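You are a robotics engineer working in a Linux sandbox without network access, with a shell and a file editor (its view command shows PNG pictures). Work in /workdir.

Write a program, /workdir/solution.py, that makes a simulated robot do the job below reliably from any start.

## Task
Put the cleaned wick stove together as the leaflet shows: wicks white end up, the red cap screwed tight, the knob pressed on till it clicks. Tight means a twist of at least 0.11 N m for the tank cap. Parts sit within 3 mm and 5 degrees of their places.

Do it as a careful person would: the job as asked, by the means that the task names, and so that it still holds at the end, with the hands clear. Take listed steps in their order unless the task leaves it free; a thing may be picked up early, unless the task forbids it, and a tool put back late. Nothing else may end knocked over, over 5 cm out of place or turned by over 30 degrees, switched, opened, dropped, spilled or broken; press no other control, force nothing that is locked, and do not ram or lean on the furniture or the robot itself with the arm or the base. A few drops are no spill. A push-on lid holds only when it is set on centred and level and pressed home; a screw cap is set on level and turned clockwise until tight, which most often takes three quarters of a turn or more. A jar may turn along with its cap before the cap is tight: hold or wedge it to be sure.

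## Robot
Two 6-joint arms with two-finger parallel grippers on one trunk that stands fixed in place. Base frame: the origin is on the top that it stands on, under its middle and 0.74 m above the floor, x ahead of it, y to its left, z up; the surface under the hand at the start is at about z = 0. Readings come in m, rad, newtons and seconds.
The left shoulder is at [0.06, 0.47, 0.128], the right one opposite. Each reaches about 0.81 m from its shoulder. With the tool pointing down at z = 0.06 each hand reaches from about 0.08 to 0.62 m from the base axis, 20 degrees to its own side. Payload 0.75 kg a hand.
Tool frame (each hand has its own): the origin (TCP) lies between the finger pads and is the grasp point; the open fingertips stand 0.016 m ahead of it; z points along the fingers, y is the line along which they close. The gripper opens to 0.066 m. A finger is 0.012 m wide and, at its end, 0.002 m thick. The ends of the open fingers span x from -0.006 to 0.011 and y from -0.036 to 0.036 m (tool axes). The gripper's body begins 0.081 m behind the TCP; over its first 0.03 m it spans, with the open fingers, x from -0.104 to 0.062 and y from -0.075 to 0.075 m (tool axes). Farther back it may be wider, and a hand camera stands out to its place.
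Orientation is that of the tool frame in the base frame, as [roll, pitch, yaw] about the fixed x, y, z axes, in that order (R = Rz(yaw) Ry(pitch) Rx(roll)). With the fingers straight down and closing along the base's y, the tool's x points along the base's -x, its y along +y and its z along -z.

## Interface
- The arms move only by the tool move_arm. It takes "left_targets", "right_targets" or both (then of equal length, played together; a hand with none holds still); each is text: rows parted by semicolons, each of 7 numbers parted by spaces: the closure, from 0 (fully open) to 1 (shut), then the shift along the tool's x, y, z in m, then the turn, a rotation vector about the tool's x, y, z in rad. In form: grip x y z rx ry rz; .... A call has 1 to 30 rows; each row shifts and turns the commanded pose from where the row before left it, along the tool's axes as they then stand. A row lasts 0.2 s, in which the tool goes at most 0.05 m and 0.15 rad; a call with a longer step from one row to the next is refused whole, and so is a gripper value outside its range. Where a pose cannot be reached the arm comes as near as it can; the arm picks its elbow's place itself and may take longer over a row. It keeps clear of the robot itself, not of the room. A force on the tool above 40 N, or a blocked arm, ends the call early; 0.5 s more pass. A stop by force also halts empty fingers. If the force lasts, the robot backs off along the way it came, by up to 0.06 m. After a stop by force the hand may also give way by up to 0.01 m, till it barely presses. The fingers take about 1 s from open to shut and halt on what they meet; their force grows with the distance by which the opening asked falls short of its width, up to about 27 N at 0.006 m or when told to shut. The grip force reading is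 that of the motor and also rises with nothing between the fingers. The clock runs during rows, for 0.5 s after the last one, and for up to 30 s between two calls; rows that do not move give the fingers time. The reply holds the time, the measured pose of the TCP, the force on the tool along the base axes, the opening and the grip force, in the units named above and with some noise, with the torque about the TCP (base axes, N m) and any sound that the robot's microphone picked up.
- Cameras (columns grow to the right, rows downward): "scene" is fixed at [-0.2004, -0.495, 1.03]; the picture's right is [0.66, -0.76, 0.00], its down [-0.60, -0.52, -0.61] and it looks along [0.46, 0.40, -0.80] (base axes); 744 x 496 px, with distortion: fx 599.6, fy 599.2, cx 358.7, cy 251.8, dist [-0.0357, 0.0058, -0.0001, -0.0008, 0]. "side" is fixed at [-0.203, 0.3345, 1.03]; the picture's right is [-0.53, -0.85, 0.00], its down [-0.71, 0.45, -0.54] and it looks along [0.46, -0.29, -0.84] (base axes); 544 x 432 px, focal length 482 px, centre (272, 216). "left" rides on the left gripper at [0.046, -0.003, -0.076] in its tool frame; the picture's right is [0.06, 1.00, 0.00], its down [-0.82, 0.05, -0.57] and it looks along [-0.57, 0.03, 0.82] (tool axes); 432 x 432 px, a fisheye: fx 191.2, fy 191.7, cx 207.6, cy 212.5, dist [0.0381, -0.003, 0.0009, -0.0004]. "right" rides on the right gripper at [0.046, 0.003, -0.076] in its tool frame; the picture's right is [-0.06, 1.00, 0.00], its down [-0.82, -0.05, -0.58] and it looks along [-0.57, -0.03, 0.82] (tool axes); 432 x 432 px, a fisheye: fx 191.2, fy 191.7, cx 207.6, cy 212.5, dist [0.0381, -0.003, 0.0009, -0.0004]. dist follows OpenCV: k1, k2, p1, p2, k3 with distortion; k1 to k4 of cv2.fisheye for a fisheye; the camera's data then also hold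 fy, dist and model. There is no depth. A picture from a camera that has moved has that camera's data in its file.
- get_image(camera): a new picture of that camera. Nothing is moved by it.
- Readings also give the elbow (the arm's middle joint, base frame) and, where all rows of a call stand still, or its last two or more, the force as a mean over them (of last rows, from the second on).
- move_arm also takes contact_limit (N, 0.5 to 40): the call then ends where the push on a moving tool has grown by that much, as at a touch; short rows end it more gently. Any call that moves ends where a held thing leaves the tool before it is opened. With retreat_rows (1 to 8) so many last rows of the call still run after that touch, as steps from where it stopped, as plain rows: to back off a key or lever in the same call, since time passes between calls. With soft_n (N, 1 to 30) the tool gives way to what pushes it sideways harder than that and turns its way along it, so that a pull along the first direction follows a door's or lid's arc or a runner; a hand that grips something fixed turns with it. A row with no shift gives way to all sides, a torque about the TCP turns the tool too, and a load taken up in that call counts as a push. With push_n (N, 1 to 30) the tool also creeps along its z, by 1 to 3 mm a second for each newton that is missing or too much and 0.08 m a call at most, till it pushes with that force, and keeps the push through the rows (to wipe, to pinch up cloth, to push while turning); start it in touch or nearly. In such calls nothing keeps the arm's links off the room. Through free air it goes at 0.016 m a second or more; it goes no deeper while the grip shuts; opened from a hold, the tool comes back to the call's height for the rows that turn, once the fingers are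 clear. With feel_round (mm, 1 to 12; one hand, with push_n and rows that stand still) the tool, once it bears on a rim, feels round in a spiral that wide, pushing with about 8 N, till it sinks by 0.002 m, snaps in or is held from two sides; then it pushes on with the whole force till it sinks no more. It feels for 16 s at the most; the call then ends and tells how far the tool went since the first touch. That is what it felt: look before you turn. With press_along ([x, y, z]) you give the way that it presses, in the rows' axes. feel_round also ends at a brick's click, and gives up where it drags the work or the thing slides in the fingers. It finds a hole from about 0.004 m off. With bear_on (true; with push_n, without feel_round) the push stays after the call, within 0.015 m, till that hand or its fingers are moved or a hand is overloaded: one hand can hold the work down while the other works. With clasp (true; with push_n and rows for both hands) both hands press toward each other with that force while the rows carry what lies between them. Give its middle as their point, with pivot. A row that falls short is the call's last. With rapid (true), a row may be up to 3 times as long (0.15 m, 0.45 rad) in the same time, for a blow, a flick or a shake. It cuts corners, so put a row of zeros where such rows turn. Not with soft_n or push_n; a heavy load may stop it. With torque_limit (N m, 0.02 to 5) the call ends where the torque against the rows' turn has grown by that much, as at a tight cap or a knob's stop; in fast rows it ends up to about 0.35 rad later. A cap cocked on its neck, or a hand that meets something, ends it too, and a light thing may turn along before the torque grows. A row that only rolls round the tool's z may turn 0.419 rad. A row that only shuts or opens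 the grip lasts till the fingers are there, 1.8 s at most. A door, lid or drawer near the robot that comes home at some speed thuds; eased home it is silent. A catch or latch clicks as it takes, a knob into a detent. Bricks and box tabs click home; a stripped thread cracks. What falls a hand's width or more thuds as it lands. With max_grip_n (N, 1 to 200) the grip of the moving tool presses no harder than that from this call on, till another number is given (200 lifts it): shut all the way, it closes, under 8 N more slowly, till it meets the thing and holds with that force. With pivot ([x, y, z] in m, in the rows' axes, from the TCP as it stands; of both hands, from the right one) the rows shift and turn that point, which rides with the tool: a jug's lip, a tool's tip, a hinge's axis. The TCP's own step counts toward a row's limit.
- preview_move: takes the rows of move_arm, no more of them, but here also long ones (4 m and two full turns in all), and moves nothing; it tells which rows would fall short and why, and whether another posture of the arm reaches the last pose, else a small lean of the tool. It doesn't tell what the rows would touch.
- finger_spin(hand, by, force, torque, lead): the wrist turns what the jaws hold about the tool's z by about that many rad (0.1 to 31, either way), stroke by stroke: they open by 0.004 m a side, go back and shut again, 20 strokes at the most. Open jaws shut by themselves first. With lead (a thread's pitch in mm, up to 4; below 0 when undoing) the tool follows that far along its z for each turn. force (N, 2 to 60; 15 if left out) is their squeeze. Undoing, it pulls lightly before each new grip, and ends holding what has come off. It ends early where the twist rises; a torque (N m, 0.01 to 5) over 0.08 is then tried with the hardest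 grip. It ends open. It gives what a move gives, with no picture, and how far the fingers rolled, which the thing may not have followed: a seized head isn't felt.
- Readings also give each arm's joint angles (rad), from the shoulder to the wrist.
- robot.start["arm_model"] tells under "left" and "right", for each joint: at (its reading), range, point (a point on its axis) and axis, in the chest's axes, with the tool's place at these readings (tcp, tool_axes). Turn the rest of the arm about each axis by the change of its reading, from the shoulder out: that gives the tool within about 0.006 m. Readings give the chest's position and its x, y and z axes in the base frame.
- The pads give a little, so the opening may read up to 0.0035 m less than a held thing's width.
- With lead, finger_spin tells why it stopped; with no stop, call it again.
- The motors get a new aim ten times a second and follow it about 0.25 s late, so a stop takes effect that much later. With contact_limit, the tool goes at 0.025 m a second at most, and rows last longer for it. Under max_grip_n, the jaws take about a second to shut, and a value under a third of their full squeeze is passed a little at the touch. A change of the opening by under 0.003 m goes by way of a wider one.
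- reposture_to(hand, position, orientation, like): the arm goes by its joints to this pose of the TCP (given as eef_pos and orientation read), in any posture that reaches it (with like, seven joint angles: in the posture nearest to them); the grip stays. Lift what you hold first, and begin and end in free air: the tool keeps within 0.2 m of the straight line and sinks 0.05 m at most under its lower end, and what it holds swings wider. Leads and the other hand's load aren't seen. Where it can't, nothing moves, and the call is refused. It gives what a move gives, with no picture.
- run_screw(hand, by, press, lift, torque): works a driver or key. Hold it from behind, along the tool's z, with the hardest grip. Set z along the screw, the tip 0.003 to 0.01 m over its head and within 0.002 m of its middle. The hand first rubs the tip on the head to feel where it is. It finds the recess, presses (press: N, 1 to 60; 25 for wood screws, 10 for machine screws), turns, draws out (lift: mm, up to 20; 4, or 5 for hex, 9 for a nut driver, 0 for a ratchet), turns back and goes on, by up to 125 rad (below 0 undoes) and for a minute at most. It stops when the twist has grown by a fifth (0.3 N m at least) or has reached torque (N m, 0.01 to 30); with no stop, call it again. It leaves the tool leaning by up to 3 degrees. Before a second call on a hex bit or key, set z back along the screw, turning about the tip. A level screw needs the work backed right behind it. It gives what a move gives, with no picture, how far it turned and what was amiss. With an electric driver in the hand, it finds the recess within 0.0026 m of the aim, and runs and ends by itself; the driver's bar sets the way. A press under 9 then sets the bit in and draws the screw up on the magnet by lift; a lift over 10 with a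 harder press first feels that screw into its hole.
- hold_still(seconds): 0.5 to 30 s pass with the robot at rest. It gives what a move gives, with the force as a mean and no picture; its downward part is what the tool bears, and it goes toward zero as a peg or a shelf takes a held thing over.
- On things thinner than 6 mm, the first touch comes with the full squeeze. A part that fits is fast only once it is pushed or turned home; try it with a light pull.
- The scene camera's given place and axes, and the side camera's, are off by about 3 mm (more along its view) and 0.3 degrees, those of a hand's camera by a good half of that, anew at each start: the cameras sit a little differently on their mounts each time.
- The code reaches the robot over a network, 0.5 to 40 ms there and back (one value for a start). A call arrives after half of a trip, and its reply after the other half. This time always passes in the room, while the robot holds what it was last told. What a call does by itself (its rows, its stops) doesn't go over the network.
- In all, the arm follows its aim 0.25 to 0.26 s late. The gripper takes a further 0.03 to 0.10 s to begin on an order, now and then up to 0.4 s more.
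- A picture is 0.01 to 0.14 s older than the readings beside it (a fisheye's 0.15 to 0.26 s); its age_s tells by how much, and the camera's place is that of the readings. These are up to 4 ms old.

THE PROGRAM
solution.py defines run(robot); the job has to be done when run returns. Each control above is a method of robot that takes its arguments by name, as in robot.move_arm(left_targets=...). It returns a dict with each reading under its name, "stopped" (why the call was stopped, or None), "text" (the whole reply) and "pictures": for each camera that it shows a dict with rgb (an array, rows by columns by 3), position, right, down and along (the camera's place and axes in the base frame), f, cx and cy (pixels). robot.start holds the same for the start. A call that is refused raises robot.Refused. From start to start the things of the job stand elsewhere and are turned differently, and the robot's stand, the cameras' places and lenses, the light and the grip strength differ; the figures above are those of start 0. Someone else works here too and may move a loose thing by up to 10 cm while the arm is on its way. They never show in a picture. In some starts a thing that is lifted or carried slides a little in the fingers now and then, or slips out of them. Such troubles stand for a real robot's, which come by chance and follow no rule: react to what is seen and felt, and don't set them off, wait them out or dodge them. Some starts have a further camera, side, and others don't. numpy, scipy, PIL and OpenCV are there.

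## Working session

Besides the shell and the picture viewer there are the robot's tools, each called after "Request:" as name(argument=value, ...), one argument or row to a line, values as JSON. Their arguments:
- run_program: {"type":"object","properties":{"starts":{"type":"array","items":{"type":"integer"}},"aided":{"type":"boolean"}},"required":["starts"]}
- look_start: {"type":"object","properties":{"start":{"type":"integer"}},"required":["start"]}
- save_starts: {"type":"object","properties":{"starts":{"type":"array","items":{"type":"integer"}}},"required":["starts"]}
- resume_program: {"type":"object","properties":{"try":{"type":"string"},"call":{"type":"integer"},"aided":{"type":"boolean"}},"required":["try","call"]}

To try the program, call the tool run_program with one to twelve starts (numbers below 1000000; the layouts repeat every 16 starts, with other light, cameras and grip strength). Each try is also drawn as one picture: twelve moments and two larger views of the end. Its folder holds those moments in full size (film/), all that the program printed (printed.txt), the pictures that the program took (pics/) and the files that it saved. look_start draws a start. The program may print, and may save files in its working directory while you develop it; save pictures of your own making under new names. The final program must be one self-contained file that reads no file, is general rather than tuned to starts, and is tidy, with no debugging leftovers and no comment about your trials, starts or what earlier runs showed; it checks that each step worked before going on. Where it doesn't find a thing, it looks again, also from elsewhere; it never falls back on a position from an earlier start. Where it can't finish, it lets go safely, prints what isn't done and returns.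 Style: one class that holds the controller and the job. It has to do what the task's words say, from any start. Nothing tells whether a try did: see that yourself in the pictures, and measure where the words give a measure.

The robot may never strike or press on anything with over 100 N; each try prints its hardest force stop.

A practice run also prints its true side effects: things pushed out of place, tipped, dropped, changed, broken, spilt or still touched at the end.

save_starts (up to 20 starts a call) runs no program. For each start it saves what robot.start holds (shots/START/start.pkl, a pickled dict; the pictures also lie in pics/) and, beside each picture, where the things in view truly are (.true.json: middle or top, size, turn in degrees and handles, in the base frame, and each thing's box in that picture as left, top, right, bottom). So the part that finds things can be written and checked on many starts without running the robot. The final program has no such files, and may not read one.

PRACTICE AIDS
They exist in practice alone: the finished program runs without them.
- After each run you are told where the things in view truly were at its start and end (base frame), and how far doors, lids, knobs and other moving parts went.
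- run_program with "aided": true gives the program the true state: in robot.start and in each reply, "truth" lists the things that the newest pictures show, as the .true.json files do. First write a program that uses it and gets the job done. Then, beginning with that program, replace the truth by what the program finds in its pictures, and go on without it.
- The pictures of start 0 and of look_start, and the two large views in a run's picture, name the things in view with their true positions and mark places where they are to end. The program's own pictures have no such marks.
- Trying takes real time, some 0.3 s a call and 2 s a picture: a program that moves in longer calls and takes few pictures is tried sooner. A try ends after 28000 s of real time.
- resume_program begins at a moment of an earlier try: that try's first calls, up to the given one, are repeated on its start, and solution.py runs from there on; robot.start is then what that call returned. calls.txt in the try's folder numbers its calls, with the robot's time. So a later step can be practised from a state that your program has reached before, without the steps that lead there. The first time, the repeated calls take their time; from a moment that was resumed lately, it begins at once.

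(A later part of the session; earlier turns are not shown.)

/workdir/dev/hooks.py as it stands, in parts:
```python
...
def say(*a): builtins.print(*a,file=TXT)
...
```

```bash
cd /workdir && cat src/a_geom.py src/b_arm.py src/d_shapes.py
```

```text
"""Puts the wick stove together as its leaflet shows, guided by the two hand cameras.

The outlines of the tank and the parts are fitted to the pictures. One Kalman filter takes in these fits and
keeps both the poses of the things and the errors of the arms' readings. One hand carries a part while the
other watches its seat from the side, and no step counts as done until the part is seen to sit there.
"""
from contextlib import contextmanager, suppress
from types import SimpleNamespace

import cv2
import numpy as np
from scipy import ndimage
from scipy.spatial.transform import Rotation

MM, DEG = 1e-3, np.pi / 180
UP = np.array([0.0, 0.0, 1.0])


# ---------------------------------------------------------------- poses

def pose(place=(0, 0, 0), turn=(0, 0, 0)):
    """A 4 x 4 pose from a place and a rotation vector or matrix."""
    result = np.eye(4)
    result[:3, 3] = place
    result[:3, :3] = turn if np.ndim(turn) == 2 else cv2.Rodrigues(np.array(turn, float))[0]
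    return result


def spin(axis, angle):
    """The rotation matrix about the x (0), y (1) or z (2) axis."""
    result = np.eye(3)
    a, b = (axis + 1) % 3, (axis + 2) % 3
    result[a, a] = result[b, b] = np.cos(angle)
    result[b, a] = np.sin(angle)
    result[a, b] = -result[b, a]
    return result


def turn_of(matrix):
    """The rotation vector of a pose or rotation matrix."""
    return Rotation.from_matrix(matrix[:3, :3]).as_rotvec()


def inverse(frame):
    return pose(-frame[:3, 3] @ frame[:3, :3], frame[:3, :3].T)


def carry(frame, points):
    """Points of a frame in its parent frame."""
    return np.asarray(points, float) @ frame[:3, :3].T + frame[:3, 3]


def nudged(frame, twist):
    """The pose shifted, and turned about its own origin, along the base axes."""
    return pose(frame[:3, 3] + twist[:3], pose(turn=twist[3:])[:3, :3] @ frame[:3, :3])


def twist_between(start, end):
    """The twist that nudges start onto end."""
    return np.r_[end[:3, 3] - start[:3, 3], turn_of(end[:3, :3] @ start[:3, :3].T)]


def raised(frame, height):
    return pose(UP * height) @ frame


def upright(x, y, z, yaw=0.0):
    return pose((x, y, z), spin(2, yaw))


def yaw_of(frame):
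    return np.arctan2(frame[1, 0], frame[0, 0])


def lean_of(frame):
    return np.arccos(np.clip(frame[2, 2], -1, 1))


def polar(radius, angle):
    return radius * np.cos(angle), radius * np.sin(angle)


def wrapped(angle, period=2 * np.pi):
    return (angle + period / 2) % period - period / 2


def length(vector):
    return np.linalg.norm(vector, axis=-1)


def unit(vector):
    return vector / np.maximum(length(vector), 1e-12)[..., None]


def lever(arm):
    """Maps a twist about one point to the same motion about the point `arm` away from it."""
    result = np.eye(6)
    result[:3, 3:] = np.cross(np.eye(3), arm).T
    return result


def spread(across, height, lean, yaw):
    """The covariance of a pose."""
    return np.diag(np.square([across, across, height, lean, lean, yaw]) + 1e-12)


# ---------------------------------------------------------------- arms

SHOULDERS = {"left": np.array([0.06, 0.47, 0.128]), "right": np.array([0.06, -0.47, 0.128])}
UPPER_ARM, FOREARM, HAND = np.array([0.05955, 0.0, 0.3]), 0.3, 0.1997
ARM_RADIUS = 0.03
# Each joint's axis, the link that follows it, and its working range.
LINKS = ((2, 0 * UP), (1, UPPER_ARM), (1, FOREARM * UP), (2, 0 * UP), (1, 0 * UP), (2, HAND * UP))
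JOINT_RANGE = np.array([(-2.9, 2.9), (-1.7, 1.15), (0.5, 2.85), (-1.9, 1.9), (0.35, 2.08), (-2.8, 2.8)])
# The joint motions from which detours are drawn.
DETOURS = np.array([(0.25, 0, 0, 0, 0, 0.25), (0, 0.25, -0.25, 0, 0, 0), (0, 0, 0.1, 0, -0.1, 0),
                    (0, 0, 0, 0.05, 0, 0), (0, 0, 0, 0, 0.05, 0), (0, 0, 0, 0, 0, 0.5)])
# The tool's axes with the fingers down, the point where the fingertips pinch, and their widest opening.
DOWN, PINCH, OPENING = np.diag([-1.0, 1.0, -1.0]), np.array([4.0, 0.0, 14.0]) * MM, 66 * MM

# How far each joint trails its command: dry friction (rad), its growth with load and the sag (rad per N m).
FRICTION = np.array([2.0, 4.0, 8.7, 3.5, 5.0, 1.7]) * 1e-3
LOAD_FRICTION = np.array([0.0, 1.45, 0.0, 0.0, 0.0, 0.0]) * 1e-3
SAG = np.array([0.0, 3.0, 2.3, 12.0, 8.0, 0.0]) * 1e-3

# How far an arm may be from its readings: joint offsets, flex per N m, and a rest that changes with posture.
JOINT_DOUBT = np.array([1.5, 1.5, 1.5, 3.0, 3.0, 3.0]) * DEG
FLEX_DOUBT = np.array([0.01, 4.0, 4.0, 20.0, 20.0, 10.0]) * 1e-3
SLACK = spread(0.6 * MM, 0.6 * MM, 0.15 * DEG, 0.15 * DEG)


def chain(shoulder, joints, load=0.0):
    """The tool's pose at these joint angles, its slopes by them, and gravity's torque on each joint."""
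    place, turn, points, axes = shoulder, np.eye(3), np.zeros((6, 3)), np.zeros((6, 3))
    for k, (axis, link) in enumerate(LINKS):
        points[k], axes[k] = place, turn[:, axis]
        turn = turn @ spin(axis, joints[k])
        place = place + turn @ link
    moment = np.zeros((6, 3))
    for borne_by, mass, centre in ((2, 0.8, points[1:3].mean(0)), (3, 0.7, points[2:4].mean(0)),
                                   (6, 0.8, points[4] + turn @ (-0.012, 0, 0.08)), (6, load, place)):
        moment[:borne_by] += 9.81 * mass * (centre - points[:borne_by])
    return SimpleNamespace(tool=pose(place, turn), slopes=np.r_[np.cross(axes, place - points).T, axes.T],
                           torque=axes[:, 1] * moment[:, 0] - axes[:, 0] * moment[:, 1])


def joints_for(shoulder, tool):
    """The joint angles, elbow up, that come nearest to a pose of the tool."""
    wrist = tool[:3, 3] - HAND * tool[:3, 2] - shoulder
    upper, crook = length(UPPER_ARM), np.arctan2(UPPER_ARM[0], UPPER_ARM[2])
    bend = np.arccos(np.clip((wrist @ wrist - upper ** 2 - FOREARM ** 2) / (2 * upper * FOREARM), -1, 0.99))
    waist = np.arctan2(wrist[1], wrist[0])
    lift = np.arctan2(length(wrist[:2]), wrist[2]) - np.arctan2(FOREARM * np.sin(bend), upper + FOREARM * np.cos(bend))
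    rest = (spin(2, waist) @ spin(1, lift + bend)).T @ tool[:3, :3]
    return np.array([waist, lift - crook, bend + crook, np.arctan2(rest[1, 2], rest[0, 2]),
                     np.arccos(np.clip(rest[2, 2], -1, 1)), np.arctan2(rest[2, 1], -rest[2, 0])])


def leeway(joints):
    """How far the nearest joint is from the end of its working range; below 0 out of reach."""
    return min((joints - JOINT_RANGE[:, 0]).min(), (JOINT_RANGE[:, 1] - joints).min())


def limb_points(shoulder, joints):
    """Points on both flanks of the forearm, and on the upper arm's crook where it faces the side wall."""
    upper = spin(2, joints[0]) @ spin(1, joints[1])
    forearm = pose(shoulder + upper @ UPPER_ARM, upper @ spin(1, joints[2]))
    flanks = [(0, side * ARM_RADIUS, share * FOREARM) for side in (-1, 1) for share in (0.4, 0.55, 0.7, 0.85, 1)]
    return np.vstack([carry(forearm, flanks), shoulder + upper @ (UPPER_ARM * UP) - (0, ARM_RADIUS, 0)])


def pointing(yaw, tilt):
    """The tool's axes with the fingers down, then swung forward by `tilt` in the direction `yaw`."""
    return spin(2, yaw) @ spin(1, -tilt) @ DOWN


def closure_for(width):
    return float(np.clip(1 - width / OPENING, 0, 1))


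def bearing(start, end):
    return np.arctan2(end[1] - start[1], end[0] - start[0])


def straight(start, end, stride):
    """The poses that lead straight from one to another, a stride apart at most."""
    twist = twist_between(start, end)
    count = int(max(length(twist[:3]) / stride, length(twist[3:]) / 0.14)) + 1
    return [nudged(start, twist * k / count) for k in range(1, count + 1)]


def swept(shoulder, *postures, stride=0.025):
    """The tool's poses as the joints turn evenly from posture to posture."""
    poses = []
    for first, last in zip(postures, postures[1:]):
        slopes = chain(shoulder, (first + last) / 2).slopes
        count = int(max(length(slopes[:3] @ (last - first)) / stride, abs(last - first).max() / 0.11)) + 1
        poses += [chain(shoulder, joints).tool for joints in np.linspace(first, last, count + 1)[1:]]
    return poses



# ---------------------------------------------------------------- shapes, in millimetres

FOOT, TOP = ("foot",), ("top",)


def drum(radius, foot, top, bore=0, at=(0, 0), fillet=0, rims=FOOT + TOP):
    """An upright cylinder or tube, and those of its rims that show as edges."""
    rings = [(*at, z, radius, sign * fillet) for rim, z, sign in (("foot", foot, -1), ("top", top, 1)) if rim in rims]
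    inset = 0.38 * fillet
    return dict(walls=[(*at, foot, top, radius, bore)], bodies=[(*at, foot + inset, top - inset, radius - inset, bore)],
                rings=rings + ([(*at, top, bore, 0)] if bore else []))


def circle(radius, z, at=(0, 0)):
    return dict(rings=[(*at, z, radius, 0)])


def filling(radius, foot, top, places):
    """Round bodies that take up room but show no edges."""
    return dict(bodies=[(*at, foot, top, radius, 0) for at in places])


def make_shape(*pieces, sunk=-np.inf):
    """Joins pieces to a shape; while it stands, a rack may hide it up to the height `sunk`."""
    fields = dict(walls=(-1, 6), bodies=(-1, 6), rings=(-1, 5), lines=(-1, 2, 3))
    return SimpleNamespace(**{name: MM * np.reshape([row for piece in pieces for row in piece.get(name, ())], size)
                              for name, size in fields.items()}, sunk=sunk * MM)


def around(radius, count, first=0.0):
    """Places spread evenly round a circle."""
    return [polar(radius, first + 2 * np.pi * k / count) for k in range(count)]


def fin(angle, inner, outer, half, top):
    """A radial rib of the pot stand."""
    corners = np.array([(inner, -half, top), (outer, -half, top), (outer, half, top), (inner, half, top)])
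    corners = corners @ spin(2, angle).T
    return dict(lines=list(zip(corners, np.roll(corners, 1, 0))),
                **filling(half, 16, top, [polar(r, angle) for r in np.linspace(inner + half, outer - half, 4)]))


def finger_edges(width):
    """The edges of the fingers and their rail that the hand's camera sees, in the tool's frame."""
    corners = np.array([(17.3, 20.8, -27), (9.2, 0.3, 15.8), (-0.7, 0, 14.7), (-24.4, 6.55, -50),
                        (27.2, 23, -46.8), (27.2, 14, -46.8)]) + (0, width / MM / 2, 0)
    lines = [corners[[a, b]] * (1, side, 1) for a, b in ((0, 1), (1, 2), (2, 3), (4, 5)) for side in (-1, 1)]
    return make_shape(dict(lines=lines + [[(-49.7, -25, -66.4), (-49.7, 25, -66.4)]]))


def block(near, far, step):
    """Points that fill the room between two rectangles, each given as (z, x from, x to, y from, y to)."""
    points = []
    for z, x0, x1, y0, y1 in np.linspace(near, far, int(abs(near[0] - far[0]) / step) + 2):
        points += [(x, y, z) for x in np.linspace(x0, x1, int((x1 - x0) / step) + 2)
                   for y in np.linspace(y0, y1, int((y1 - y0) / step) + 2)]
    return np.array(points) * MM


# Points that fill the fingers and the rest of the hand, in the tool's frame.
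FINGER_BLOCKS = (block((16, -1, 9.5, -0.2, 1.5), (-58, -28, 24, 6, 30), 13),
                 block((-46, 10, 30, 5, 25), (-81, -24, 30, 4, 26), 20))
HAND_BODY = np.vstack([block((-81, -22, 20, -75, 75), (-106, -22, 20, -75, 75), 15),
                       block((-70, 46, 62, -9, 9), (-100, 20, 62, -9, 9), 19),
                       block((-100, -104, -40, -22, 22), (-135, -104, -40, -22, 22), 18),
                       block((-120, -32, 32, -32, 32), (-220, -32, 32, -32, 32), 33)])
# The hand as the other one avoids it: x, y, z, half the height and radius of upright cylinders.
HAND_LUMPS = np.array([(0, 0, -20, 40, 55), (0, 0, -100, 60, 90), (-75, 0, -118, 35, 40), (0, 0, -200, 50, 50)]) * MM


def finger_blocks(width):
    return [(points + (0, width / 2, 0)) * (1, side, 1) for points in FINGER_BLOCKS for side in (-1, 1)]


# Places on the tank.
TUBES, POSTS = around(48, 8, 22.5 * DEG), around(113, 3)
AXIS, FILLER, SPINDLE = (0, 0), polar(104, 201 * DEG), polar(104, 159 * DEG)

# Limits of hue (degrees), saturation and brightness.
BLUE, RED, BRASS = (170, 240, 0.2, 1, 0, 1), (-25, 11, 0.3, 1, 0.15, 1), (28, 80, 0.25, 1, 0, 1)
DARK, WHITE = (-90, 270, 0, 0.4, 0, 0.5), (-90, 270, 0, 0.33, 0.25, 1)
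# Loose parts stand on the table or on a tray's floor, about this far to either side of FLOOR.
FLOOR = 2 * MM
# Half the length, half the width and the height of a tray and of the wicks' rack.
TRAY, RACK = np.array([175, 155, 16]) * MM, np.array([146, 15, 24]) * MM
TANK_HEIGHT, LOOSE_HEIGHT = 0.21, 0.105


def kind(shape, face, rim, tint=None, patch=0, turns=0):
    """How a thing looks: the height and radius of its plainest rim, its tint at the radius `patch`,
    and the number of turns that leave it the same (0: round)."""
    return dict(shape=shape, face=face * MM, rim=rim * MM, tint=tint, patch=patch * MM, turns=turns,
                size=2 * shape.bodies[:, 4].max(), height=max(*shape.rings[:, 2], *shape.bodies[:, 3]))


def fitting(places, seat, entry, clear=0, short=0):
    """Where a part goes on the tank: the heights of its foot when it is seated, when it begins to enter and
    when it clears what stands there, and how far short of its seat it is let go."""
    return dict(seats=[pose(MM * np.array([*at, seat])) for at in places], entry=(entry - seat) * MM,
                clear=(max(clear, entry) - seat) * MM, short=short * MM)


def holding(grip, width, mass, tilts, offset=0, squeeze=27):
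    """How a part is held: at what height and distance from its axis, and with what tilts of the hand."""
    return dict(grip=grip * MM, width=width * MM, mass=mass, tilts=DEG * np.array(tilts), offset=offset * MM,
                squeeze=squeeze)


TANK = kind(make_shape(drum(124.5, 10, 62, fillet=4), drum(30, 62, 108, rims=TOP),
                       drum(13.5, 62, 79.5, bore=10.5, at=FILLER),
                       drum(8, 62, 80, at=SPINDLE), drum(3, 80, 92, at=SPINDLE, rims=()),
                       *[drum(8.3, 62, 119.7, bore=6.4, at=at) for at in TUBES],
                       *[drum(7.6, 62, 200, at=at, rims=TOP) for at in POSTS],
                       *[drum(3.8, 200, 214, at=at, rims=()) for at in POSTS]),
            face=58, rim=124, tint=BLUE, patch=90, turns=1)

# The parts, in the order of the leaflet.
PARTS = {
    "strainer": {
        **kind(make_shape(drum(9.2, 0, 16.5, rims=FOOT), drum(13, 16.5, 17.7, bore=9, rims=TOP)),
               face=18, rim=13, tint=BRASS, patch=11),
        **fitting([FILLER], seat=63.8, entry=80, short=6),
        **holding(grip=15, width=26, mass=0.01, tilts=(0, 10, 20, 30, -10, -22, -32), squeeze=15)},
    "knob": {
        **kind(make_shape(drum(14, 0, 20, rims=FOOT), circle(13.4, 20.8)), face=19, rim=14, tint=DARK, patch=7),
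        **fitting([SPINDLE], seat=79, entry=92),
        **holding(grip=11, width=28, mass=0.01, tilts=(0, 10, 20, 30, -10, -22, -32))},
    "cap": {
        **kind(make_shape(drum(18, 0, 17, rims=FOOT), circle(17.1, 17.8)), face=17, rim=17.5, tint=RED, patch=10),
        **fitting([FILLER], seat=78, entry=83),
        **holding(grip=9, width=36, mass=0.01, tilts=(0, 10, 20, 30, -10, -22, -32))},
    "ring": {
        **kind(make_shape(drum(82, 0, 8.5, bore=79.1), filling(82, 0, 3.5, [AXIS]), drum(33.5, 3.7, 9, rims=FOOT),
                          drum(13.5, 9, 40, fillet=1, rims=TOP), *[circle(9.2, 3.7, at) for at in TUBES]),
               face=8, rim=81, turns=8),
        **fitting([AXIS], seat=108.3, entry=119.7),
        **holding(grip=24, width=28, mass=0.15, tilts=(0, 10, 20, -10))},
    "wick": {
        **kind(make_shape(drum(5.4, 0, 44.2, fillet=1.6, rims=FOOT), drum(5.5, 44.2, 67.5, rims=FOOT),
                          circle(5.8, 67.5), sunk=26),
               face=68, rim=5.5, tint=WHITE, patch=2.5),
        **fitting(TUBES, seat=80, entry=119.7, short=4),
        **holding(grip=58, width=11, mass=0.005, tilts=(0, 10, 20, 25, 30, 35, 40, 45), squeeze=15)},
    "inner": {
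        **kind(make_shape(drum(37.1, 0, 70, bore=34.2, rims=TOP)), face=70, rim=36),
        **fitting([AXIS], seat=112.3, entry=117, clear=148),
        **holding(grip=56, width=3.3, mass=0.07, tilts=(0, 10), offset=35.8)},
    "spreader": {
        **kind(make_shape(drum(33, 0, 8.5, rims=()), drum(39.5, 8.5, 10.3, rims=TOP), drum(8.1, 10.3, 26.5)),
               face=10, rim=40, tint=BRASS, patch=25),
        **fitting([AXIS], seat=174.3, entry=182),
        **holding(grip=19, width=17, mass=0.05, tilts=(0, 10, 20, -10, -18))},
    "middle": {
        **kind(make_shape(drum(60.8, 0, 85, bore=57.9, rims=TOP), circle(60.8, 82.3)), face=85, rim=60),
        **fitting([AXIS], seat=112.3, entry=119.7, clear=200),
        **holding(grip=67, width=3.3, mass=0.12, tilts=(0, 10), offset=59.8)},
    "outer": {
        **kind(make_shape(drum(77.2, 0, 99.6, bore=74.2), circle(74.2, 0)), face=100, rim=76),
        **fitting([AXIS], seat=112.3, entry=117, clear=200),
        **holding(grip=82, width=3, mass=0.18, tilts=(0, 10), offset=76)},
    "stand": {
        **kind(make_shape(drum(106, 0, 4.8, bore=84.3), circle(84.3, 0),
                          *[drum(11, 0, 4.8, bore=5, at=at) for at in POSTS],
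                          *[fin((30 + 60 * k) * DEG, 51, 102.4, 2.6, 32) for k in range(6)]),
               face=4, rim=106, tint=DARK, patch=95, turns=3),
        **fitting([AXIS], seat=200, entry=216),
        **holding(grip=24, width=52, mass=0.2, tilts=(20, 25, 30, 35, 40, 45), offset=76.7)},
}

# The robot's own mast and shoulders, and the planes (normal, offset) of table, side wall and leaflet.
SHOULDER_PLATE = 0.113
FIXTURES = np.array([(0, 0, 0, 0.11, 0.047, 0), (0, 0, 0, 0.9, 0.025, 0),
                     *[(x, y, 0, top, radius, 0) for x, y, _ in SHOULDERS.values()
                       for top, radius in ((0.092, SHOULDER_PLATE), (0.17, 0.08))]])
BOUNDS = np.array([(0, 0, 1, -0.002), (0, 1, 0, 0.625), (-0.87, 0, 0.49, 0.485)])


def standing(shape, frame):
    """A shape's bodies in the base frame."""
    x, y, foot, top, radius, bore = shape.bodies.T
    ends = carry(frame, [np.c_[x, y, foot], np.c_[x, y, top]])
    sway = radius * np.sin(lean_of(frame))
    return np.c_[ends.mean(0)[:, :2], ends[..., 2].min(0) - sway, ends[..., 2].max(0) + sway,
                 radius + length((ends[1] - ends[0])[:, :2]) / 2, bore]


def skin(shape):
    """Points spread over a shape's bodies."""
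    return np.array([(x + dx, y + dy, z) for x, y, foot, top, radius, _ in shape.bodies
                     for z in np.linspace(foot, top, int((top - foot) / 0.025) + 1)
                     for dx, dy in around(radius, int(radius / 0.003) + 2)])


def crowding(points, margins, bodies):
    """0 where all points keep their margin from all bodies and bounds; 1 more for each one touched."""
    low, high = points.min(0) - margins.max(), points.max(0) + margins.max()
    x, y, foot, top, radius, _ = bodies.T
    near = ((np.c_[x + radius, y + radius, top] > low) & (np.c_[x - radius, y - radius, foot] < high)).all(1)
    x, y, foot, top, radius, bore = bodies[near].T
    out = np.hypot(points[:, :1] - x, points[:, 1:2] - y)
    across = np.maximum(out - radius, np.where(bore > 0, bore - out, -1))
    along = np.maximum(points[:, 2:] - top, foot - points[:, 2:])
    gaps = np.where((across > 0) & (along > 0), np.hypot(across, along), np.maximum(across, along))
    gaps = np.c_[gaps, points @ BOUNDS[:, :3].T + BOUNDS[:, 3]]
    return np.square(np.clip(1 - (gaps / margins[:, None]).min(0), 0, 2)).sum()
```

```bash
cd /workdir && cat src/m_class.py src/n_plan.py
```

```text
# ---------------------------------------------------------------- the controller and the job

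# The share of a thing's outline that lies on edges where it counts as seen.
SEEN = 0.45
# The strains at which a way is narrow, a way is barred, and a hold is not worth trying.
NARROW, BARRED, HOPELESS = 0.15, 1.2, 8
# The torque (N m) at which the cap is tight, with room for the wrist's friction, and the turn of one stroke.
TIGHT, STROKE = 0.28, 80 * DEG
# How far a thing may be from where it is expected: on the table, in its seat, and in the fingers.
MOVED, LEANING = spread(4 * MM, 0, 0, 2 * DEG), spread(3 * MM, 6 * MM, 6 * DEG, 0)
PLAY, ASKEW = spread(0.8 * MM, 0.6 * MM, 0.4 * DEG, 1 * DEG), spread(2 * MM, 4 * MM, 3 * DEG, 2 * DEG)
SLIDE = np.diag(np.square([3 * MM, 1 * MM, 4 * MM, 4 * DEG, 10 * DEG, 4 * DEG]))


def holds(arm, part):
    """Whether the jaws stand as wide as they do on this part."""
    return max(0.8 * part.width - 1.5 * MM, 1 * MM) < arm.width < part.width + 4 * MM


class Mishap(Exception):
    """A step did not go as it should."""


class StoveAssembler:
    """Keeps one joint estimate of the arms' errors and the things' poses, and does the job by it."""

    def __init__(self, robot):
        self.robot = robot
        self.state, self.covariance = np.zeros(0), np.zeros((0, 0))
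        self.tank = self.new_node(None, np.eye(4), MOVED, name="tank", **TANK)
        self.things, self.unseen, self.clicked, self.tried = [self.tank], 0.0, False, []
        self.arms = [SimpleNamespace(name=name, shoulder=shoulder, joints=None, closure=0.0, held=None,
                                     knows_tank=False, trail=np.zeros((2, 6))) for name, shoulder in SHOULDERS.items()]
        self.left, self.right = self.arms
        self.fixtures = FIXTURES
        for arm in self.arms:
            arm.errors = self.allot(np.diag(np.r_[JOINT_DOUBT, FLEX_DOUBT] ** 2))
            arm.slack = self.allot(SLACK)
            arm.camera = self.new_node(arm, np.eye(4), spread(2 * MM, 2 * MM, 0.2 * DEG, 0.2 * DEG), name=arm.name)
            arm.fingers = self.new_node(arm, np.eye(4), spread(0, 0, 0, 0), name="fingers", size=0.1)
        self.take_readings(robot.start)
        for arm in self.arms:
            arm.command = chain(arm.shoulder, arm.joints).tool

    # ------------------------------------------------------------ the estimate

    def allot(self, covariance):
        """Adds cells to the state, and gives their slice."""
        cells = slice(len(self.state), len(self.state) + len(covariance))
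        self.state = np.pad(self.state, (0, len(covariance)))
        self.covariance = np.pad(self.covariance, (0, len(covariance)))
        self.covariance[cells, cells] = covariance
        return cells

    def new_node(self, parent, frame, doubt, **fields):
        """Something with a pose in the estimate: a thing, a camera or a pair of fingers."""
        node = SimpleNamespace(cells=self.allot(doubt), **fields)
        self.attach(node, parent, frame, doubt)
        return node

    def attach(self, node, parent, frame, doubt, pivot=None):
        """Starts a node's estimate anew: `frame` in its parent (an arm, a node or None for the table),
        uncertain by `doubt` about the pose `pivot`."""
        node.parent, node.pivot = parent, frame if pivot is None else pivot
        node.frame = inverse(node.pivot) @ frame
        self.state[node.cells] = self.covariance[node.cells] = self.covariance[:, node.cells] = 0
        self.covariance[node.cells, node.cells] = doubt

    def posture(self, arm, joints):
        return chain(arm.shoulder, joints, arm.held.mass if arm.held else 0.0)

    def locate(self, node):
        """The true pose of a tool or node, and its slopes by the state."""
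        slopes = np.zeros((6, len(self.state)))
        if node is None:
            return np.eye(4), slopes
        if node is self.left or node is self.right:
            torque = self.posture(node, node.joints).torque
            offset, flex = self.state[node.errors].reshape(2, 6)
            links = chain(node.shoulder, node.joints + offset + flex * torque)
            slopes[:, node.errors], slopes[:, node.slack] = np.c_[links.slopes, links.slopes * torque], np.eye(6)
            return nudged(links.tool, self.state[node.slack]), slopes
        parent, slopes = self.locate(node.parent)
        pivot = parent @ node.pivot
        frame = pivot @ pose(*self.state[node.cells].reshape(2, 3)) @ node.frame
        slopes = lever(frame[:3, 3] - parent[:3, 3]) @ slopes
        slopes[:, node.cells] = lever(frame[:3, 3] - pivot[:3, 3]) @ np.kron(np.eye(2), pivot[:3, :3])
        return frame, slopes

    def where(self, node):
        return self.locate(node)[0]

    def sighting(self, view, thing):
        """A thing's expected pose in a view, its slopes by the state, and its covariance."""
        view.pose, camera_slopes = self.locate(view.camera)
        frame, slopes = self.locate(thing)
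        ray = frame[:3, 3] - view.pose[:3, 3]
        slopes = slopes - lever(ray) @ camera_slopes
        blur = 0.15 * length(ray) / view.focal[0]
        doubt = slopes @ self.covariance @ slopes.T + spread(blur, blur, 2 * blur / thing.size, 2 * blur / thing.size)
        doubt[:3, :3] += np.outer(ray, ray) * (2 * blur / thing.size) ** 2
        return frame, slopes, doubt

    def scenery(self, thing=None):
        """The shapes and poses of all that may hide a thing."""
        return [(other.shape, self.where(other)) for other in self.things if other is not thing]

    def measure(self, views, thing, start=None):
        """Fits a thing to views, within the doubt that the first of them leaves of its expected pose."""
        guess, _, doubt = [self.sighting(view, thing) for view in views][0]
        return fit_shape(views, thing.shape, guess, doubt, self.scenery(thing), start)

    def believe(self, view, thing, fit):
        """Takes a fit into the estimate, by an iterated Kalman update."""
        seen, before = inverse(view.pose) @ fit.pose, self.state
        for _ in range(3):
            frame, slopes, doubt = self.sighting(view, thing)
            gain = np.linalg.solve(doubt, slopes @ self.covariance).T
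            self.state = before + gain @ (twist_between(frame, view.pose @ seen) + slopes @ (self.state - before))
        shrunk = self.covariance - gain @ (doubt - np.linalg.inv(np.linalg.inv(doubt) + fit.information)) @ gain.T
        self.covariance = (shrunk + shrunk.T) / 2
        view.pose = self.where(view.camera)

    def observe(self, view, thing, support=SEEN, start=None):
        """Takes a thing into the estimate if a view shows it well enough, and tells whether it does."""
        fit = self.measure([view], thing, start)
        if fit is None or fit.support < support:
            return False
        self.believe(view, thing, fit)
        return True

    def unsettle(self, thing, doubt):
        self.covariance[thing.cells, thing.cells] += doubt

    def track(self, views, thing, slip):
        """Observes a thing that may have moved by the covariance `slip`. Gives how well the views support it."""
        near = self.measure(views, thing)
        if near is None:
            return 0
        self.unsettle(thing, slip)
        fit = self.measure(views, thing)
        if fit is None or fit.support < max(near.support + 0.045, SEEN):
            self.unsettle(thing, -slip)
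            fit = near
        for view in views:
            self.observe(view, thing, 0.85 * SEEN, fit.pose)
        return fit.support

    def look(self, arm):
        """A picture from the hand at rest; the fingers tell how the camera sits, and are then masked."""
        self.take_readings(self.robot.hold_still(seconds=0.5))
        view = make_view(self.robot.get_image(camera=arm.name)["pictures"][arm.name])
        view.camera = arm.camera
        arm.camera.pivot = inverse(chain(arm.shoulder, arm.joints).tool) @ view.pose
        if not arm.held and arm.width > 30 * MM:
            arm.fingers.shape = finger_edges(arm.width)
            self.observe(view, arm.fingers, 0.55)
        view.pose = self.where(arm.camera)
        for hand in self.arms:
            for points in finger_blocks(hand.width) + [HAND_BODY] * (hand is not arm):
                blot(view, carry(self.where(hand), points))
        view.clear[int(view.centre[1] + 0.78 * view.focal[1]):] = 0
        view.shows_tank = arm.knows_tank and self.observe(view, self.tank)
        return view

    # ------------------------------------------------------------ motion

    def take_readings(self, reply):
        """Notes a reply's readings and what was heard. Gives the reply."""
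        for arm in self.arms:
            turn = Rotation.from_euler("xyz", reply[f"{arm.name}_orientation"]).as_matrix()
            joints = joints_for(arm.shoulder, pose(reply[f"{arm.name}_eef_pos"], turn))
            if arm.joints is not None:
                self.loosen(arm, np.exp(-length(joints - arm.joints) / 0.8))
            arm.joints, arm.width = joints, reply[f"{arm.name}_gripper_width"]
            arm.twist = reply[f"{arm.name}_wrist_torque"][2]
        for line in reply["text"].splitlines():
            if line.startswith("heard"):
                self.clicked = "pop" not in line and (self.clicked or "snap" in line or "click" in line)
        return reply

    def loosen(self, arm, kept):
        """Forgets all but the share `kept` of what is known of an arm's slack."""
        self.state[arm.slack] *= kept
        self.covariance[arm.slack] *= kept
        self.covariance[:, arm.slack] *= kept
        self.covariance[arm.slack, arm.slack] += (1 - kept ** 2) * SLACK

    def readings_for(self, arm, tool):
        """What the joints read when the tool truly has this pose."""
        joints = joints_for(arm.shoulder, nudged(tool, -self.state[arm.slack]))
        offset, flex = self.state[arm.errors].reshape(2, 6)
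        return joints - offset - flex * self.posture(arm, joints - offset).torque

    def command_for(self, arm, joints, way):
        """The pose to command so that the joints, each moving its `way` (-1 to 1), come to these readings."""
        torque = self.posture(arm, joints).torque
        lead = way * (FRICTION + LOAD_FRICTION * abs(torque) + arm.trail[1]) + arm.trail[0] - SAG * torque
        return chain(arm.shoulder, joints + lead).tool

    def send(self, arm, commands, **options):
        """Plays commanded poses as rows. Tells whether they ran to their end."""
        rows, complete = [], True
        for command in commands:
            twist = twist_between(arm.command, command)
            count = int(max(length(twist[:3]) / 0.049, length(twist[3:]) / 0.149)) + 1
            for _ in range(count):
                step = (twist.reshape(2, 3) @ arm.command[:3, :3]).ravel() / count
                rows.append(" ".join(f"{value:.6f}" for value in (arm.closure, *step)))
                arm.command = nudged(arm.command, twist / count)
        while rows and complete:
            try:
                reply = self.robot.move_arm(**{f"{arm.name}_targets": "; ".join(rows[:30])}, **options)
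            except self.robot.Refused as refusal:
                raise Mishap(f"a move of the {arm.name} hand was refused") from refusal
            self.take_readings(reply)
            rows, complete = rows[30:], not reply["stopped"] and "out of reach" not in reply["text"]
        if not complete:
            arm.command = chain(arm.shoulder, arm.joints).tool
            self.step_joints(arm, arm.joints)
        if arm.held and not holds(arm, arm.held):
            raise Mishap(f"the {arm.held.name} slipped out of the fingers")
        return complete

    def move(self, arm, *waypoints, stride=0.035, **options):
        """Leads the tool through true poses. Tells whether it got to the last one."""
        commands, before = [], arm.joints
        for start, end in zip([self.where(arm), *waypoints], waypoints):
            for tool in straight(start, end, stride):
                joints = self.readings_for(arm, tool)
                commands.append(self.command_for(arm, joints, np.clip((joints - before) / 1e-3, -1, 1)))
                before = joints
        return self.send(arm, commands, **options)

    def step_joints(self, arm, joints):
        """A small, exact move of the joints. Gives what it shows of their friction; None if it failed."""
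        way = np.sign(joints - arm.joints) * (abs(joints - arm.joints) > 0.4e-3)
        command = self.command_for(arm, joints, way)
        try:
            reply = self.take_readings(self.robot.reposture_to(
                hand=arm.name, position=command[:3, 3].tolist(),
                orientation=Rotation.from_matrix(command[:3, :3]).as_euler("xyz").tolist(),
                like=np.insert(arm.joints * (1 if arm is self.right else (-1, 1, 1, -1, 1, -1)), 2, 0).tolist()))
        except self.robot.Refused:
            return None
        arm.command = chain(arm.shoulder, arm.joints).tool if reply["stopped"] else command
        return None if reply["stopped"] else np.array([abs(way), way]) * np.clip(joints - arm.joints, -0.01, 0.01)

    def shifted_joints(self, arm, point, shift):
        """The readings that shift a point of the tool while the wrist's joints stay."""
        slopes = lever(self.where(arm)[:3, :3] @ point) @ chain(arm.shoulder, arm.joints).slopes
        return arm.joints + np.r_[np.linalg.solve(slopes[:3, :3], shift), 0, 0, 0]

    def settle(self, arm, goal, tolerance=0.5 * MM, point=PINCH):
        """Works off what friction left of a move in free air, till a point of the tool is at its place."""
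        for attempt in range(9):
            tool = self.where(arm)
            miss = carry(goal, point) - carry(tool, point)
            aligned = length(twist_between(tool, goal)[3:] * (0.5, 0.5, 1)) < 0.4 * DEG * tolerance / (0.5 * MM)
            if aligned and length(miss * (1, 1, 0.4)) < tolerance * (1 + attempt / 10):
                return
            if length(miss) > 20 * MM:
                break
            joints = self.shifted_joints(arm, point, miss) if aligned else self.readings_for(arm, goal)
            lesson = self.step_joints(arm, joints)
            if lesson is None:
                break
            arm.trail = np.clip(arm.trail + 0.3 * lesson, -0.006, 0.006)
        if length(carry(goal, point) - carry(self.where(arm), point)) > 4 * MM:
            raise Mishap(f"the {arm.name} hand does not get to its place")

    def set_jaws(self, arm, width, **options):
        arm.closure = closure_for(width)
        self.send(arm, [arm.command], **options)

    # ------------------------------------------------------------ planning

    def obstacles(self, arm, ignored=None):
        """The round bodies that stand in an arm's way, but for the other hand."""
        things = [thing for thing in self.things if thing is not arm.held and thing is not ignored]
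        return np.vstack([self.fixtures, (0.3, 0, 0, self.unseen, 1, 0),
                          *[standing(thing.shape, self.where(thing)) for thing in things]])

    def hand_bodies(self, arm):
        return np.array([(x, y, z - half, z + half, radius, 0) for *at, half, radius in HAND_LUMPS
                         for x, y, z in [carry(self.where(arm), at)]])

    @contextmanager
    def wary(self, height):
        """Keeps the hands above a height, below which anything may stand."""
        before, self.unseen = self.unseen, height
        try:
            yield
        finally:
            self.unseen = before

    def other(self, arm):
        return self.left if arm is self.right else self.right

    def hull(self, width, cargo=None, room=4 * MM):
        """Points on the hand and what it carries, and the room that each of them should have."""
        points = np.vstack([HAND_BODY, *finger_blocks(width)])
        if cargo is None:
            return points, np.interp(points[:, 2], (-0.08, 0.016), (0.018, room))
        return np.vstack([points, cargo]), np.full(len(points) + len(cargo), 0.022)

    def strain(self, arm, tool, hull, bodies):
        """How ill a pose suits the arm: 0 with room all round, about 1 at a touch or out of reach."""
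        joints = self.readings_for(arm, tool)
        limbs = limb_points(arm.shoulder, joints)
        points, margins = np.vstack([carry(tool, hull[0]), limbs]), np.r_[hull[1], np.full(len(limbs), ARM_RADIUS)]
        return crowding(points, margins, bodies) + np.clip(0.3 - leeway(joints) / 0.15, 0, 3) ** 2

    def lifted(self, arm, tool, height):
        """The pose raised by a height, or as far as the arm reaches."""
        for rise in np.arange(height, 0, -0.005):
            if leeway(joints_for(arm.shoulder, raised(tool, rise))) > -0.05:
                return raised(tool, rise)
        return tool

    def route(self, arm, goal):
        """The best way found to a pose, over or round what stands between, and its worst strain."""
        start, cargo = self.where(arm), np.zeros((0, 3))
        if arm.held:
            cargo = carry(inverse(start) @ self.where(arm.held), skin(arm.held.shape))
        hull = self.hull(max(arm.width, (1 - arm.closure) * OPENING), cargo)
        bodies = np.vstack([self.obstacles(arm), self.hand_bodies(self.other(arm))])
        given = [(end, self.strain(arm, end, hull, bodies)) for end in (start, goal)]
        random, best, least = np.random.default_rng(0), None, np.inf
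        for attempt in range(150):
            detour = attempt > 5
            if detour and least < 0.15 + 0.008 * attempt:
                break
            level = max(start[2, 3], goal[2, 3]) + 0.04 * (attempt % 6 - 1) if attempt else 0
            shares = np.minimum(random.uniform(0.2, 2, 2), 1) if detour else (1, 1)
            ends = [self.lifted(arm, end, share * (level - end[2, 3])) for end, share in zip((start, goal), shares)]
            postures = [joints_for(arm.shoulder, end) for end in ends]
            if detour:
                share = random.uniform(0.1, 0.9)
                via = share * postures[0] + (1 - share) * postures[1] + random.normal(0, 1, 6) @ DETOURS
                postures.insert(1, np.clip(via, *JOINT_RANGE.T))
            poses = (straight(start, ends[0], 0.025) * (ends[0] is not start) + swept(arm.shoulder, *postures)
                     + straight(ends[1], goal, 0.025) * (ends[1] is not goal))
            cost, worst = 0.004 * len(poses), 0
            for tool in poses:
                excuse = max(strain * (length(tool[:3, 3] - end[:3, 3]) < 0.06) for end, strain in given)
                strain = self.strain(arm, tool, hull, bodies)
                strain -= 0.9 * min(strain, excuse)
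                cost, worst = cost + strain, max(worst, strain)
                if cost > least:
                    break
            else:
                best, least = (poses, worst), cost
        return best

    def travel(self, arm, goal, right_of_way=True):
        """Takes a hand to a pose. If its way is narrow, the other hand makes room and this one goes slowly."""
        for _ in range(2):
            poses, strain = self.route(arm, goal)
            if strain > 2 * NARROW and right_of_way and not self.other(arm).held:
                self.park(self.other(arm))
                poses, strain = self.route(arm, goal)
            if strain > BARRED:
                break
            if self.move(arm, *poses, stride=0.045 if strain < NARROW else 0.01):
                return
        raise Mishap(f"the way of the {arm.name} hand is barred")

    def viewpoint(self, arm, target, distances, yaws, tilts, ahead, shunned=()):
        """The best of some poses that show the hand's camera a target beside the fingertips; earlier ones
        are preferred. Gives it with its strain."""
        hull, bodies = self.hull(OPENING, np.zeros((0, 3))), np.vstack([self.obstacles(arm), *shunned])
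        aims = (0.046, 0, -0.076) + np.outer(distances, spin(1, -ahead) @ UP)
        tools = [pose(target, pointing(yaw, tilt)) @ pose(-aim) for aim in aims for yaw in yaws for tilt in tilts]
        strains = [self.strain(arm, tool, hull, bodies) + 0.005 * k for k, tool in enumerate(tools)]
        return tools[np.argmin(strains)], min(strains)

    def plan(self, part, seat):
        """Chooses the arm, its hold on a part, and the part's turn at its seat, with most room at both ends."""
        start, end = self.where(part), self.where(self.tank) @ seat
        count = 6 if part.turns and part.offset else 24
        yaws, best = np.arange(count) * 2 * np.pi / count, SimpleNamespace(cost=np.inf)
        matching = np.subtract.outer(range(count), range(count)) % (count // (part.turns or count)) == 0
        wide, narrow = self.hull(min(part.width + 16 * MM, OPENING), room=9 * MM), self.hull(part.width + 8 * MM)
        for arm in self.arms:
            bodies = self.obstacles(arm, part)
            crossing = 0.2 * (start[1, 3] * np.sign(arm.shoulder[1]) < -0.1)

            def cost(tool, hull, rise):
                if min(leeway(joints_for(arm.shoulder, raised(tool, up))) for up in (0, rise)) < -0.05:
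                    return np.inf
                roll, reach = joints_for(arm.shoulder, tool)[5], length((tool[:3, 3] - arm.shoulder)[:2])
                return (self.strain(arm, tool, hull, bodies) + self.strain(arm, raised(tool, rise), hull, bodies)
                        + 0.03 * roll ** 2 + 0.4 * (1 + tool[2, 2]) + 0.3 * reach
                        + sum(0.3 * np.exp(-3 * length(twist_between(tool, old))) for old in self.tried))

            for tilt in part.tilts:
                for offset in {part.offset, -part.offset}:
                    holds = [upright(0, 0, 0, yaw) @ pose((0, offset, part.grip), pointing(0, tilt)) @ pose(-PINCH)
                             for yaw in yaws]
                    taking = [cost(start @ hold, wide, part.height - part.grip + 0.03) for hold in holds]
                    if min(taking) >= best.cost:
                        continue
                    placing = [cost(raised(end @ hold, part.short), narrow, part.entry - part.short + 0.02)
                               for hold in holds]
                    costs = np.where(matching, np.add.outer(taking, placing), np.inf) + crossing
                    i, j = np.unravel_index(costs.argmin(), costs.shape)
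                    if costs[i, j] < best.cost:
                        best = SimpleNamespace(cost=costs[i, j], arm=arm, hold=holds[i], tilt=tilt,
                                               seat=seat @ upright(0, 0, 0, yaws[j] - yaws[i]))
        if best.cost > HOPELESS:
            raise Mishap(f"the {part.name} is out of reach")
        return best
```

```bash
cd /workdir && cat > dev/retry.py <<'E'
import glob,sys,re,collections
tot=collections.Counter(); ag=collections.Counter()
for g in sys.argv[2:]:
  for f in sorted(glob.glob(f'runs/{g}_*/say.txt')):
    cur=None; L=[]
    for l in open(f):
        m=re.match(r'\d+ ===== (\w+) (\w+) tilt (-?\d+)',l)
        if m: cur=m.group(1); hd=m.group(2)[0]+m.group(3); tot[cur]+=1; L=[]
        m=re.match(r'\d+\s+at (\w+) \[(.*?)\]',l)
        if m:
            v=[float(x) for x in m.group(2).split()]
            L.append('%.1f,%.1f,%.0f'%tuple(v))
        if 'NOTE again' in l: ag[cur]+=1; L.append('AGAIN')
        if 'SEATED' in l and cur==sys.argv[1]: print(f[5:16],hd,' '.join(L[1:]))
print({k:(ag[k],tot[k]) for k in tot})
E
python3 dev/retry.py strainer 018 020 022
```

```text
018_start35 l20 -0.2,-1.2,8 0.8,-0.9,5 0.8,-0.9,5 -0.5,-1.1,0
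018_start36 l20 0.6,-2.3,13 0.5,-1.2,10 -0.1,-1.1,12 0.7,-0.8,11 AGAIN 0.4,-0.2,24 0.6,-0.8,5 0.6,-0.9,5 0.6,-1.1,5 0.2,-0.4,-0
018_start37 l20 -0.2,-1.1,7 -0.1,-0.4,6 -0.1,-0.3,6 -0.2,-0.9,0
018_start38 l20 0.8,-0.8,8 0.5,-1.4,5 0.3,-1.4,5 0.3,-1.2,0
018_start39 l20 0.2,-0.3,10 -0.1,-0.1,6 -0.5,-0.0,6 0.1,-0.5,0
018_start40 l20 0.3,-1.5,13 0.2,-2.6,12 0.5,-2.3,12 -0.0,-2.3,5 0.3,-0.2,0
018_start41 l20 -0.2,-0.7,7 0.6,-0.8,6 0.7,-0.9,6 0.4,-1.1,0
018_start42 l20 -0.8,-0.6,5 -0.4,-0.9,4 -0.4,-0.8,5 -0.2,-0.7,0
018_start43 l20 0.0,-1.4,7 0.4,-1.2,6 0.4,-0.9,6 0.3,-0.3,0
018_start44 l-22 -0.3,-1.0,10 -0.2,-0.2,6 0.1,0.0,6 0.2,0.2,1
018_start45 l-22 0.2,-0.5,7 0.3,-0.3,6 0.3,-0.2,6 0.2,-0.2,0
018_start47 l20 0.2,-0.3,8 -0.2,-0.7,5 -0.1,0.2,4 -0.3,-0.4,0
020_start48 r0 0.0,0.9,7 -0.1,0.6,4 -0.1,0.6,4 0.0,0.4,0
020_start49 l-22 0.6,0.1,6 0.6,-0.6,5 0.5,-0.3,5 0.3,-0.1,0
020_start52 l20 0.1,-0.9,6 -0.4,-0.7,5 -0.5,-0.5,5 -0.2,-0.6,0
020_start53 l20 0.3,0.4,7 -0.4,0.2,4 -0.4,0.2,4 0.1,-0.7,0
020_start54 l20 0.3,-1.6,9 0.4,-1.8,4 0.2,-1.7,4 -0.2,-0.8,0
020_start55 l20 -0.4,-1.0,8 0.6,-0.1,4 0.6,-0.2,4 -0.0,-1.1,0
020_start58 l20 0.5,-1.2,9 0.4,-0.9,7 0.3,-0.7,6 0.2,-0.4,0
020_start59 l20 0.6,-0.6,8 0.2,-0.6,5 0.1,-0.4,5 -0.2,-0.5,0
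020_start61 l-22 0.4,-0.2,9 0.3,0.5,7 0.1,0.2,6 0.1,-0.1,1
020_start62 l-22 0.6,-0.3,6 0.5,-0.3,6 0.9,-0.1,6 0.2,-0.2,0
020_start63 l20 0.3,-0.5,7 0.4,-0.6,7 0.4,-0.3,7 0.2,0.1,0
022_start65 l-22 0.1,-0.6,7 0.6,-1.0,4 0.7,-0.5,5 0.4,-0.1,0
022_start66 l20 0.9,-0.7,9 -0.1,-0.6,4 -0.1,-0.8,3 0.2,-0.4,0
022_start67 l20 -0.5,-0.0,7 -0.4,-0.1,4 -0.5,0.3,4 0.2,0.3,1
022_start70 l20 0.5,-2.3,12 0.5,-3.7,12 0.4,-2.4,12 AGAIN 0.7,-2.0,31 0.3,-2.0,8 0.4,-2.1,8 0.4,-2.1,8 0.1,-2.3,5 0.8,-0.9,0
022_start72 l20 0.3,-2.6,12 0.3,-2.1,6 0.4,0.3,5 -0.0,-0.8,0
022_start73 l20 1.3,-0.7,10 -0.2,0.2,3 -0.2,0.4,4 0.0,-0.5,0
022_start74 l20 -0.0,-1.4,9 -0.2,-1.4,5 -0.1,-1.5,6 0.3,-0.9,0
022_start76 l-22 0.3,-1.7,12 0.4,-2.0,12 0.3,-1.4,12 AGAIN -0.4,-1.8,32 0.1,-1.5,13 0.8,-1.4,11 0.7,-0.9,11 1.0,-1.2,11 AGAIN -0.4,-2.1,33 0.7,-1.3,12 0.6,-1.2,12 0.6,-0.9,12 1.1,-1.6,12 AGAIN 0.2,-2.1,35 0.9,-0.9,8 0.7,-1.0,8 0.8,-0.7,8 0.2,-0.1,1
022_start77 l-22 0.1,-1.0,10 0.3,-0.7,6 0.1,-0.6,6 0.4,-0.4,0
022_start79 l20 0.5,-1.0,6 -0.2,-1.2,4 -0.3,-0.9,4 -0.1,-1.3,0
022_start81 l-22 0.6,-1.4,12 0.6,-1.2,11 1.5,-0.6,11 1.3,0.2,5 0.1,0.2,0
022_start93 l-22 0.3,-0.8,4 0.6,-0.8,4 0.5,-0.7,5 0.4,-0.5,0
{'strainer': (5, 45), 'knob': (0, 37), 'cap': (0, 35), 'ring': (48, 42), 'wick': (13, 279), 'inner': (0, 33), 'spreader': (0, 39), 'middle': (0, 35), 'outer': (0, 33), 'stand': (0, 36)}
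```

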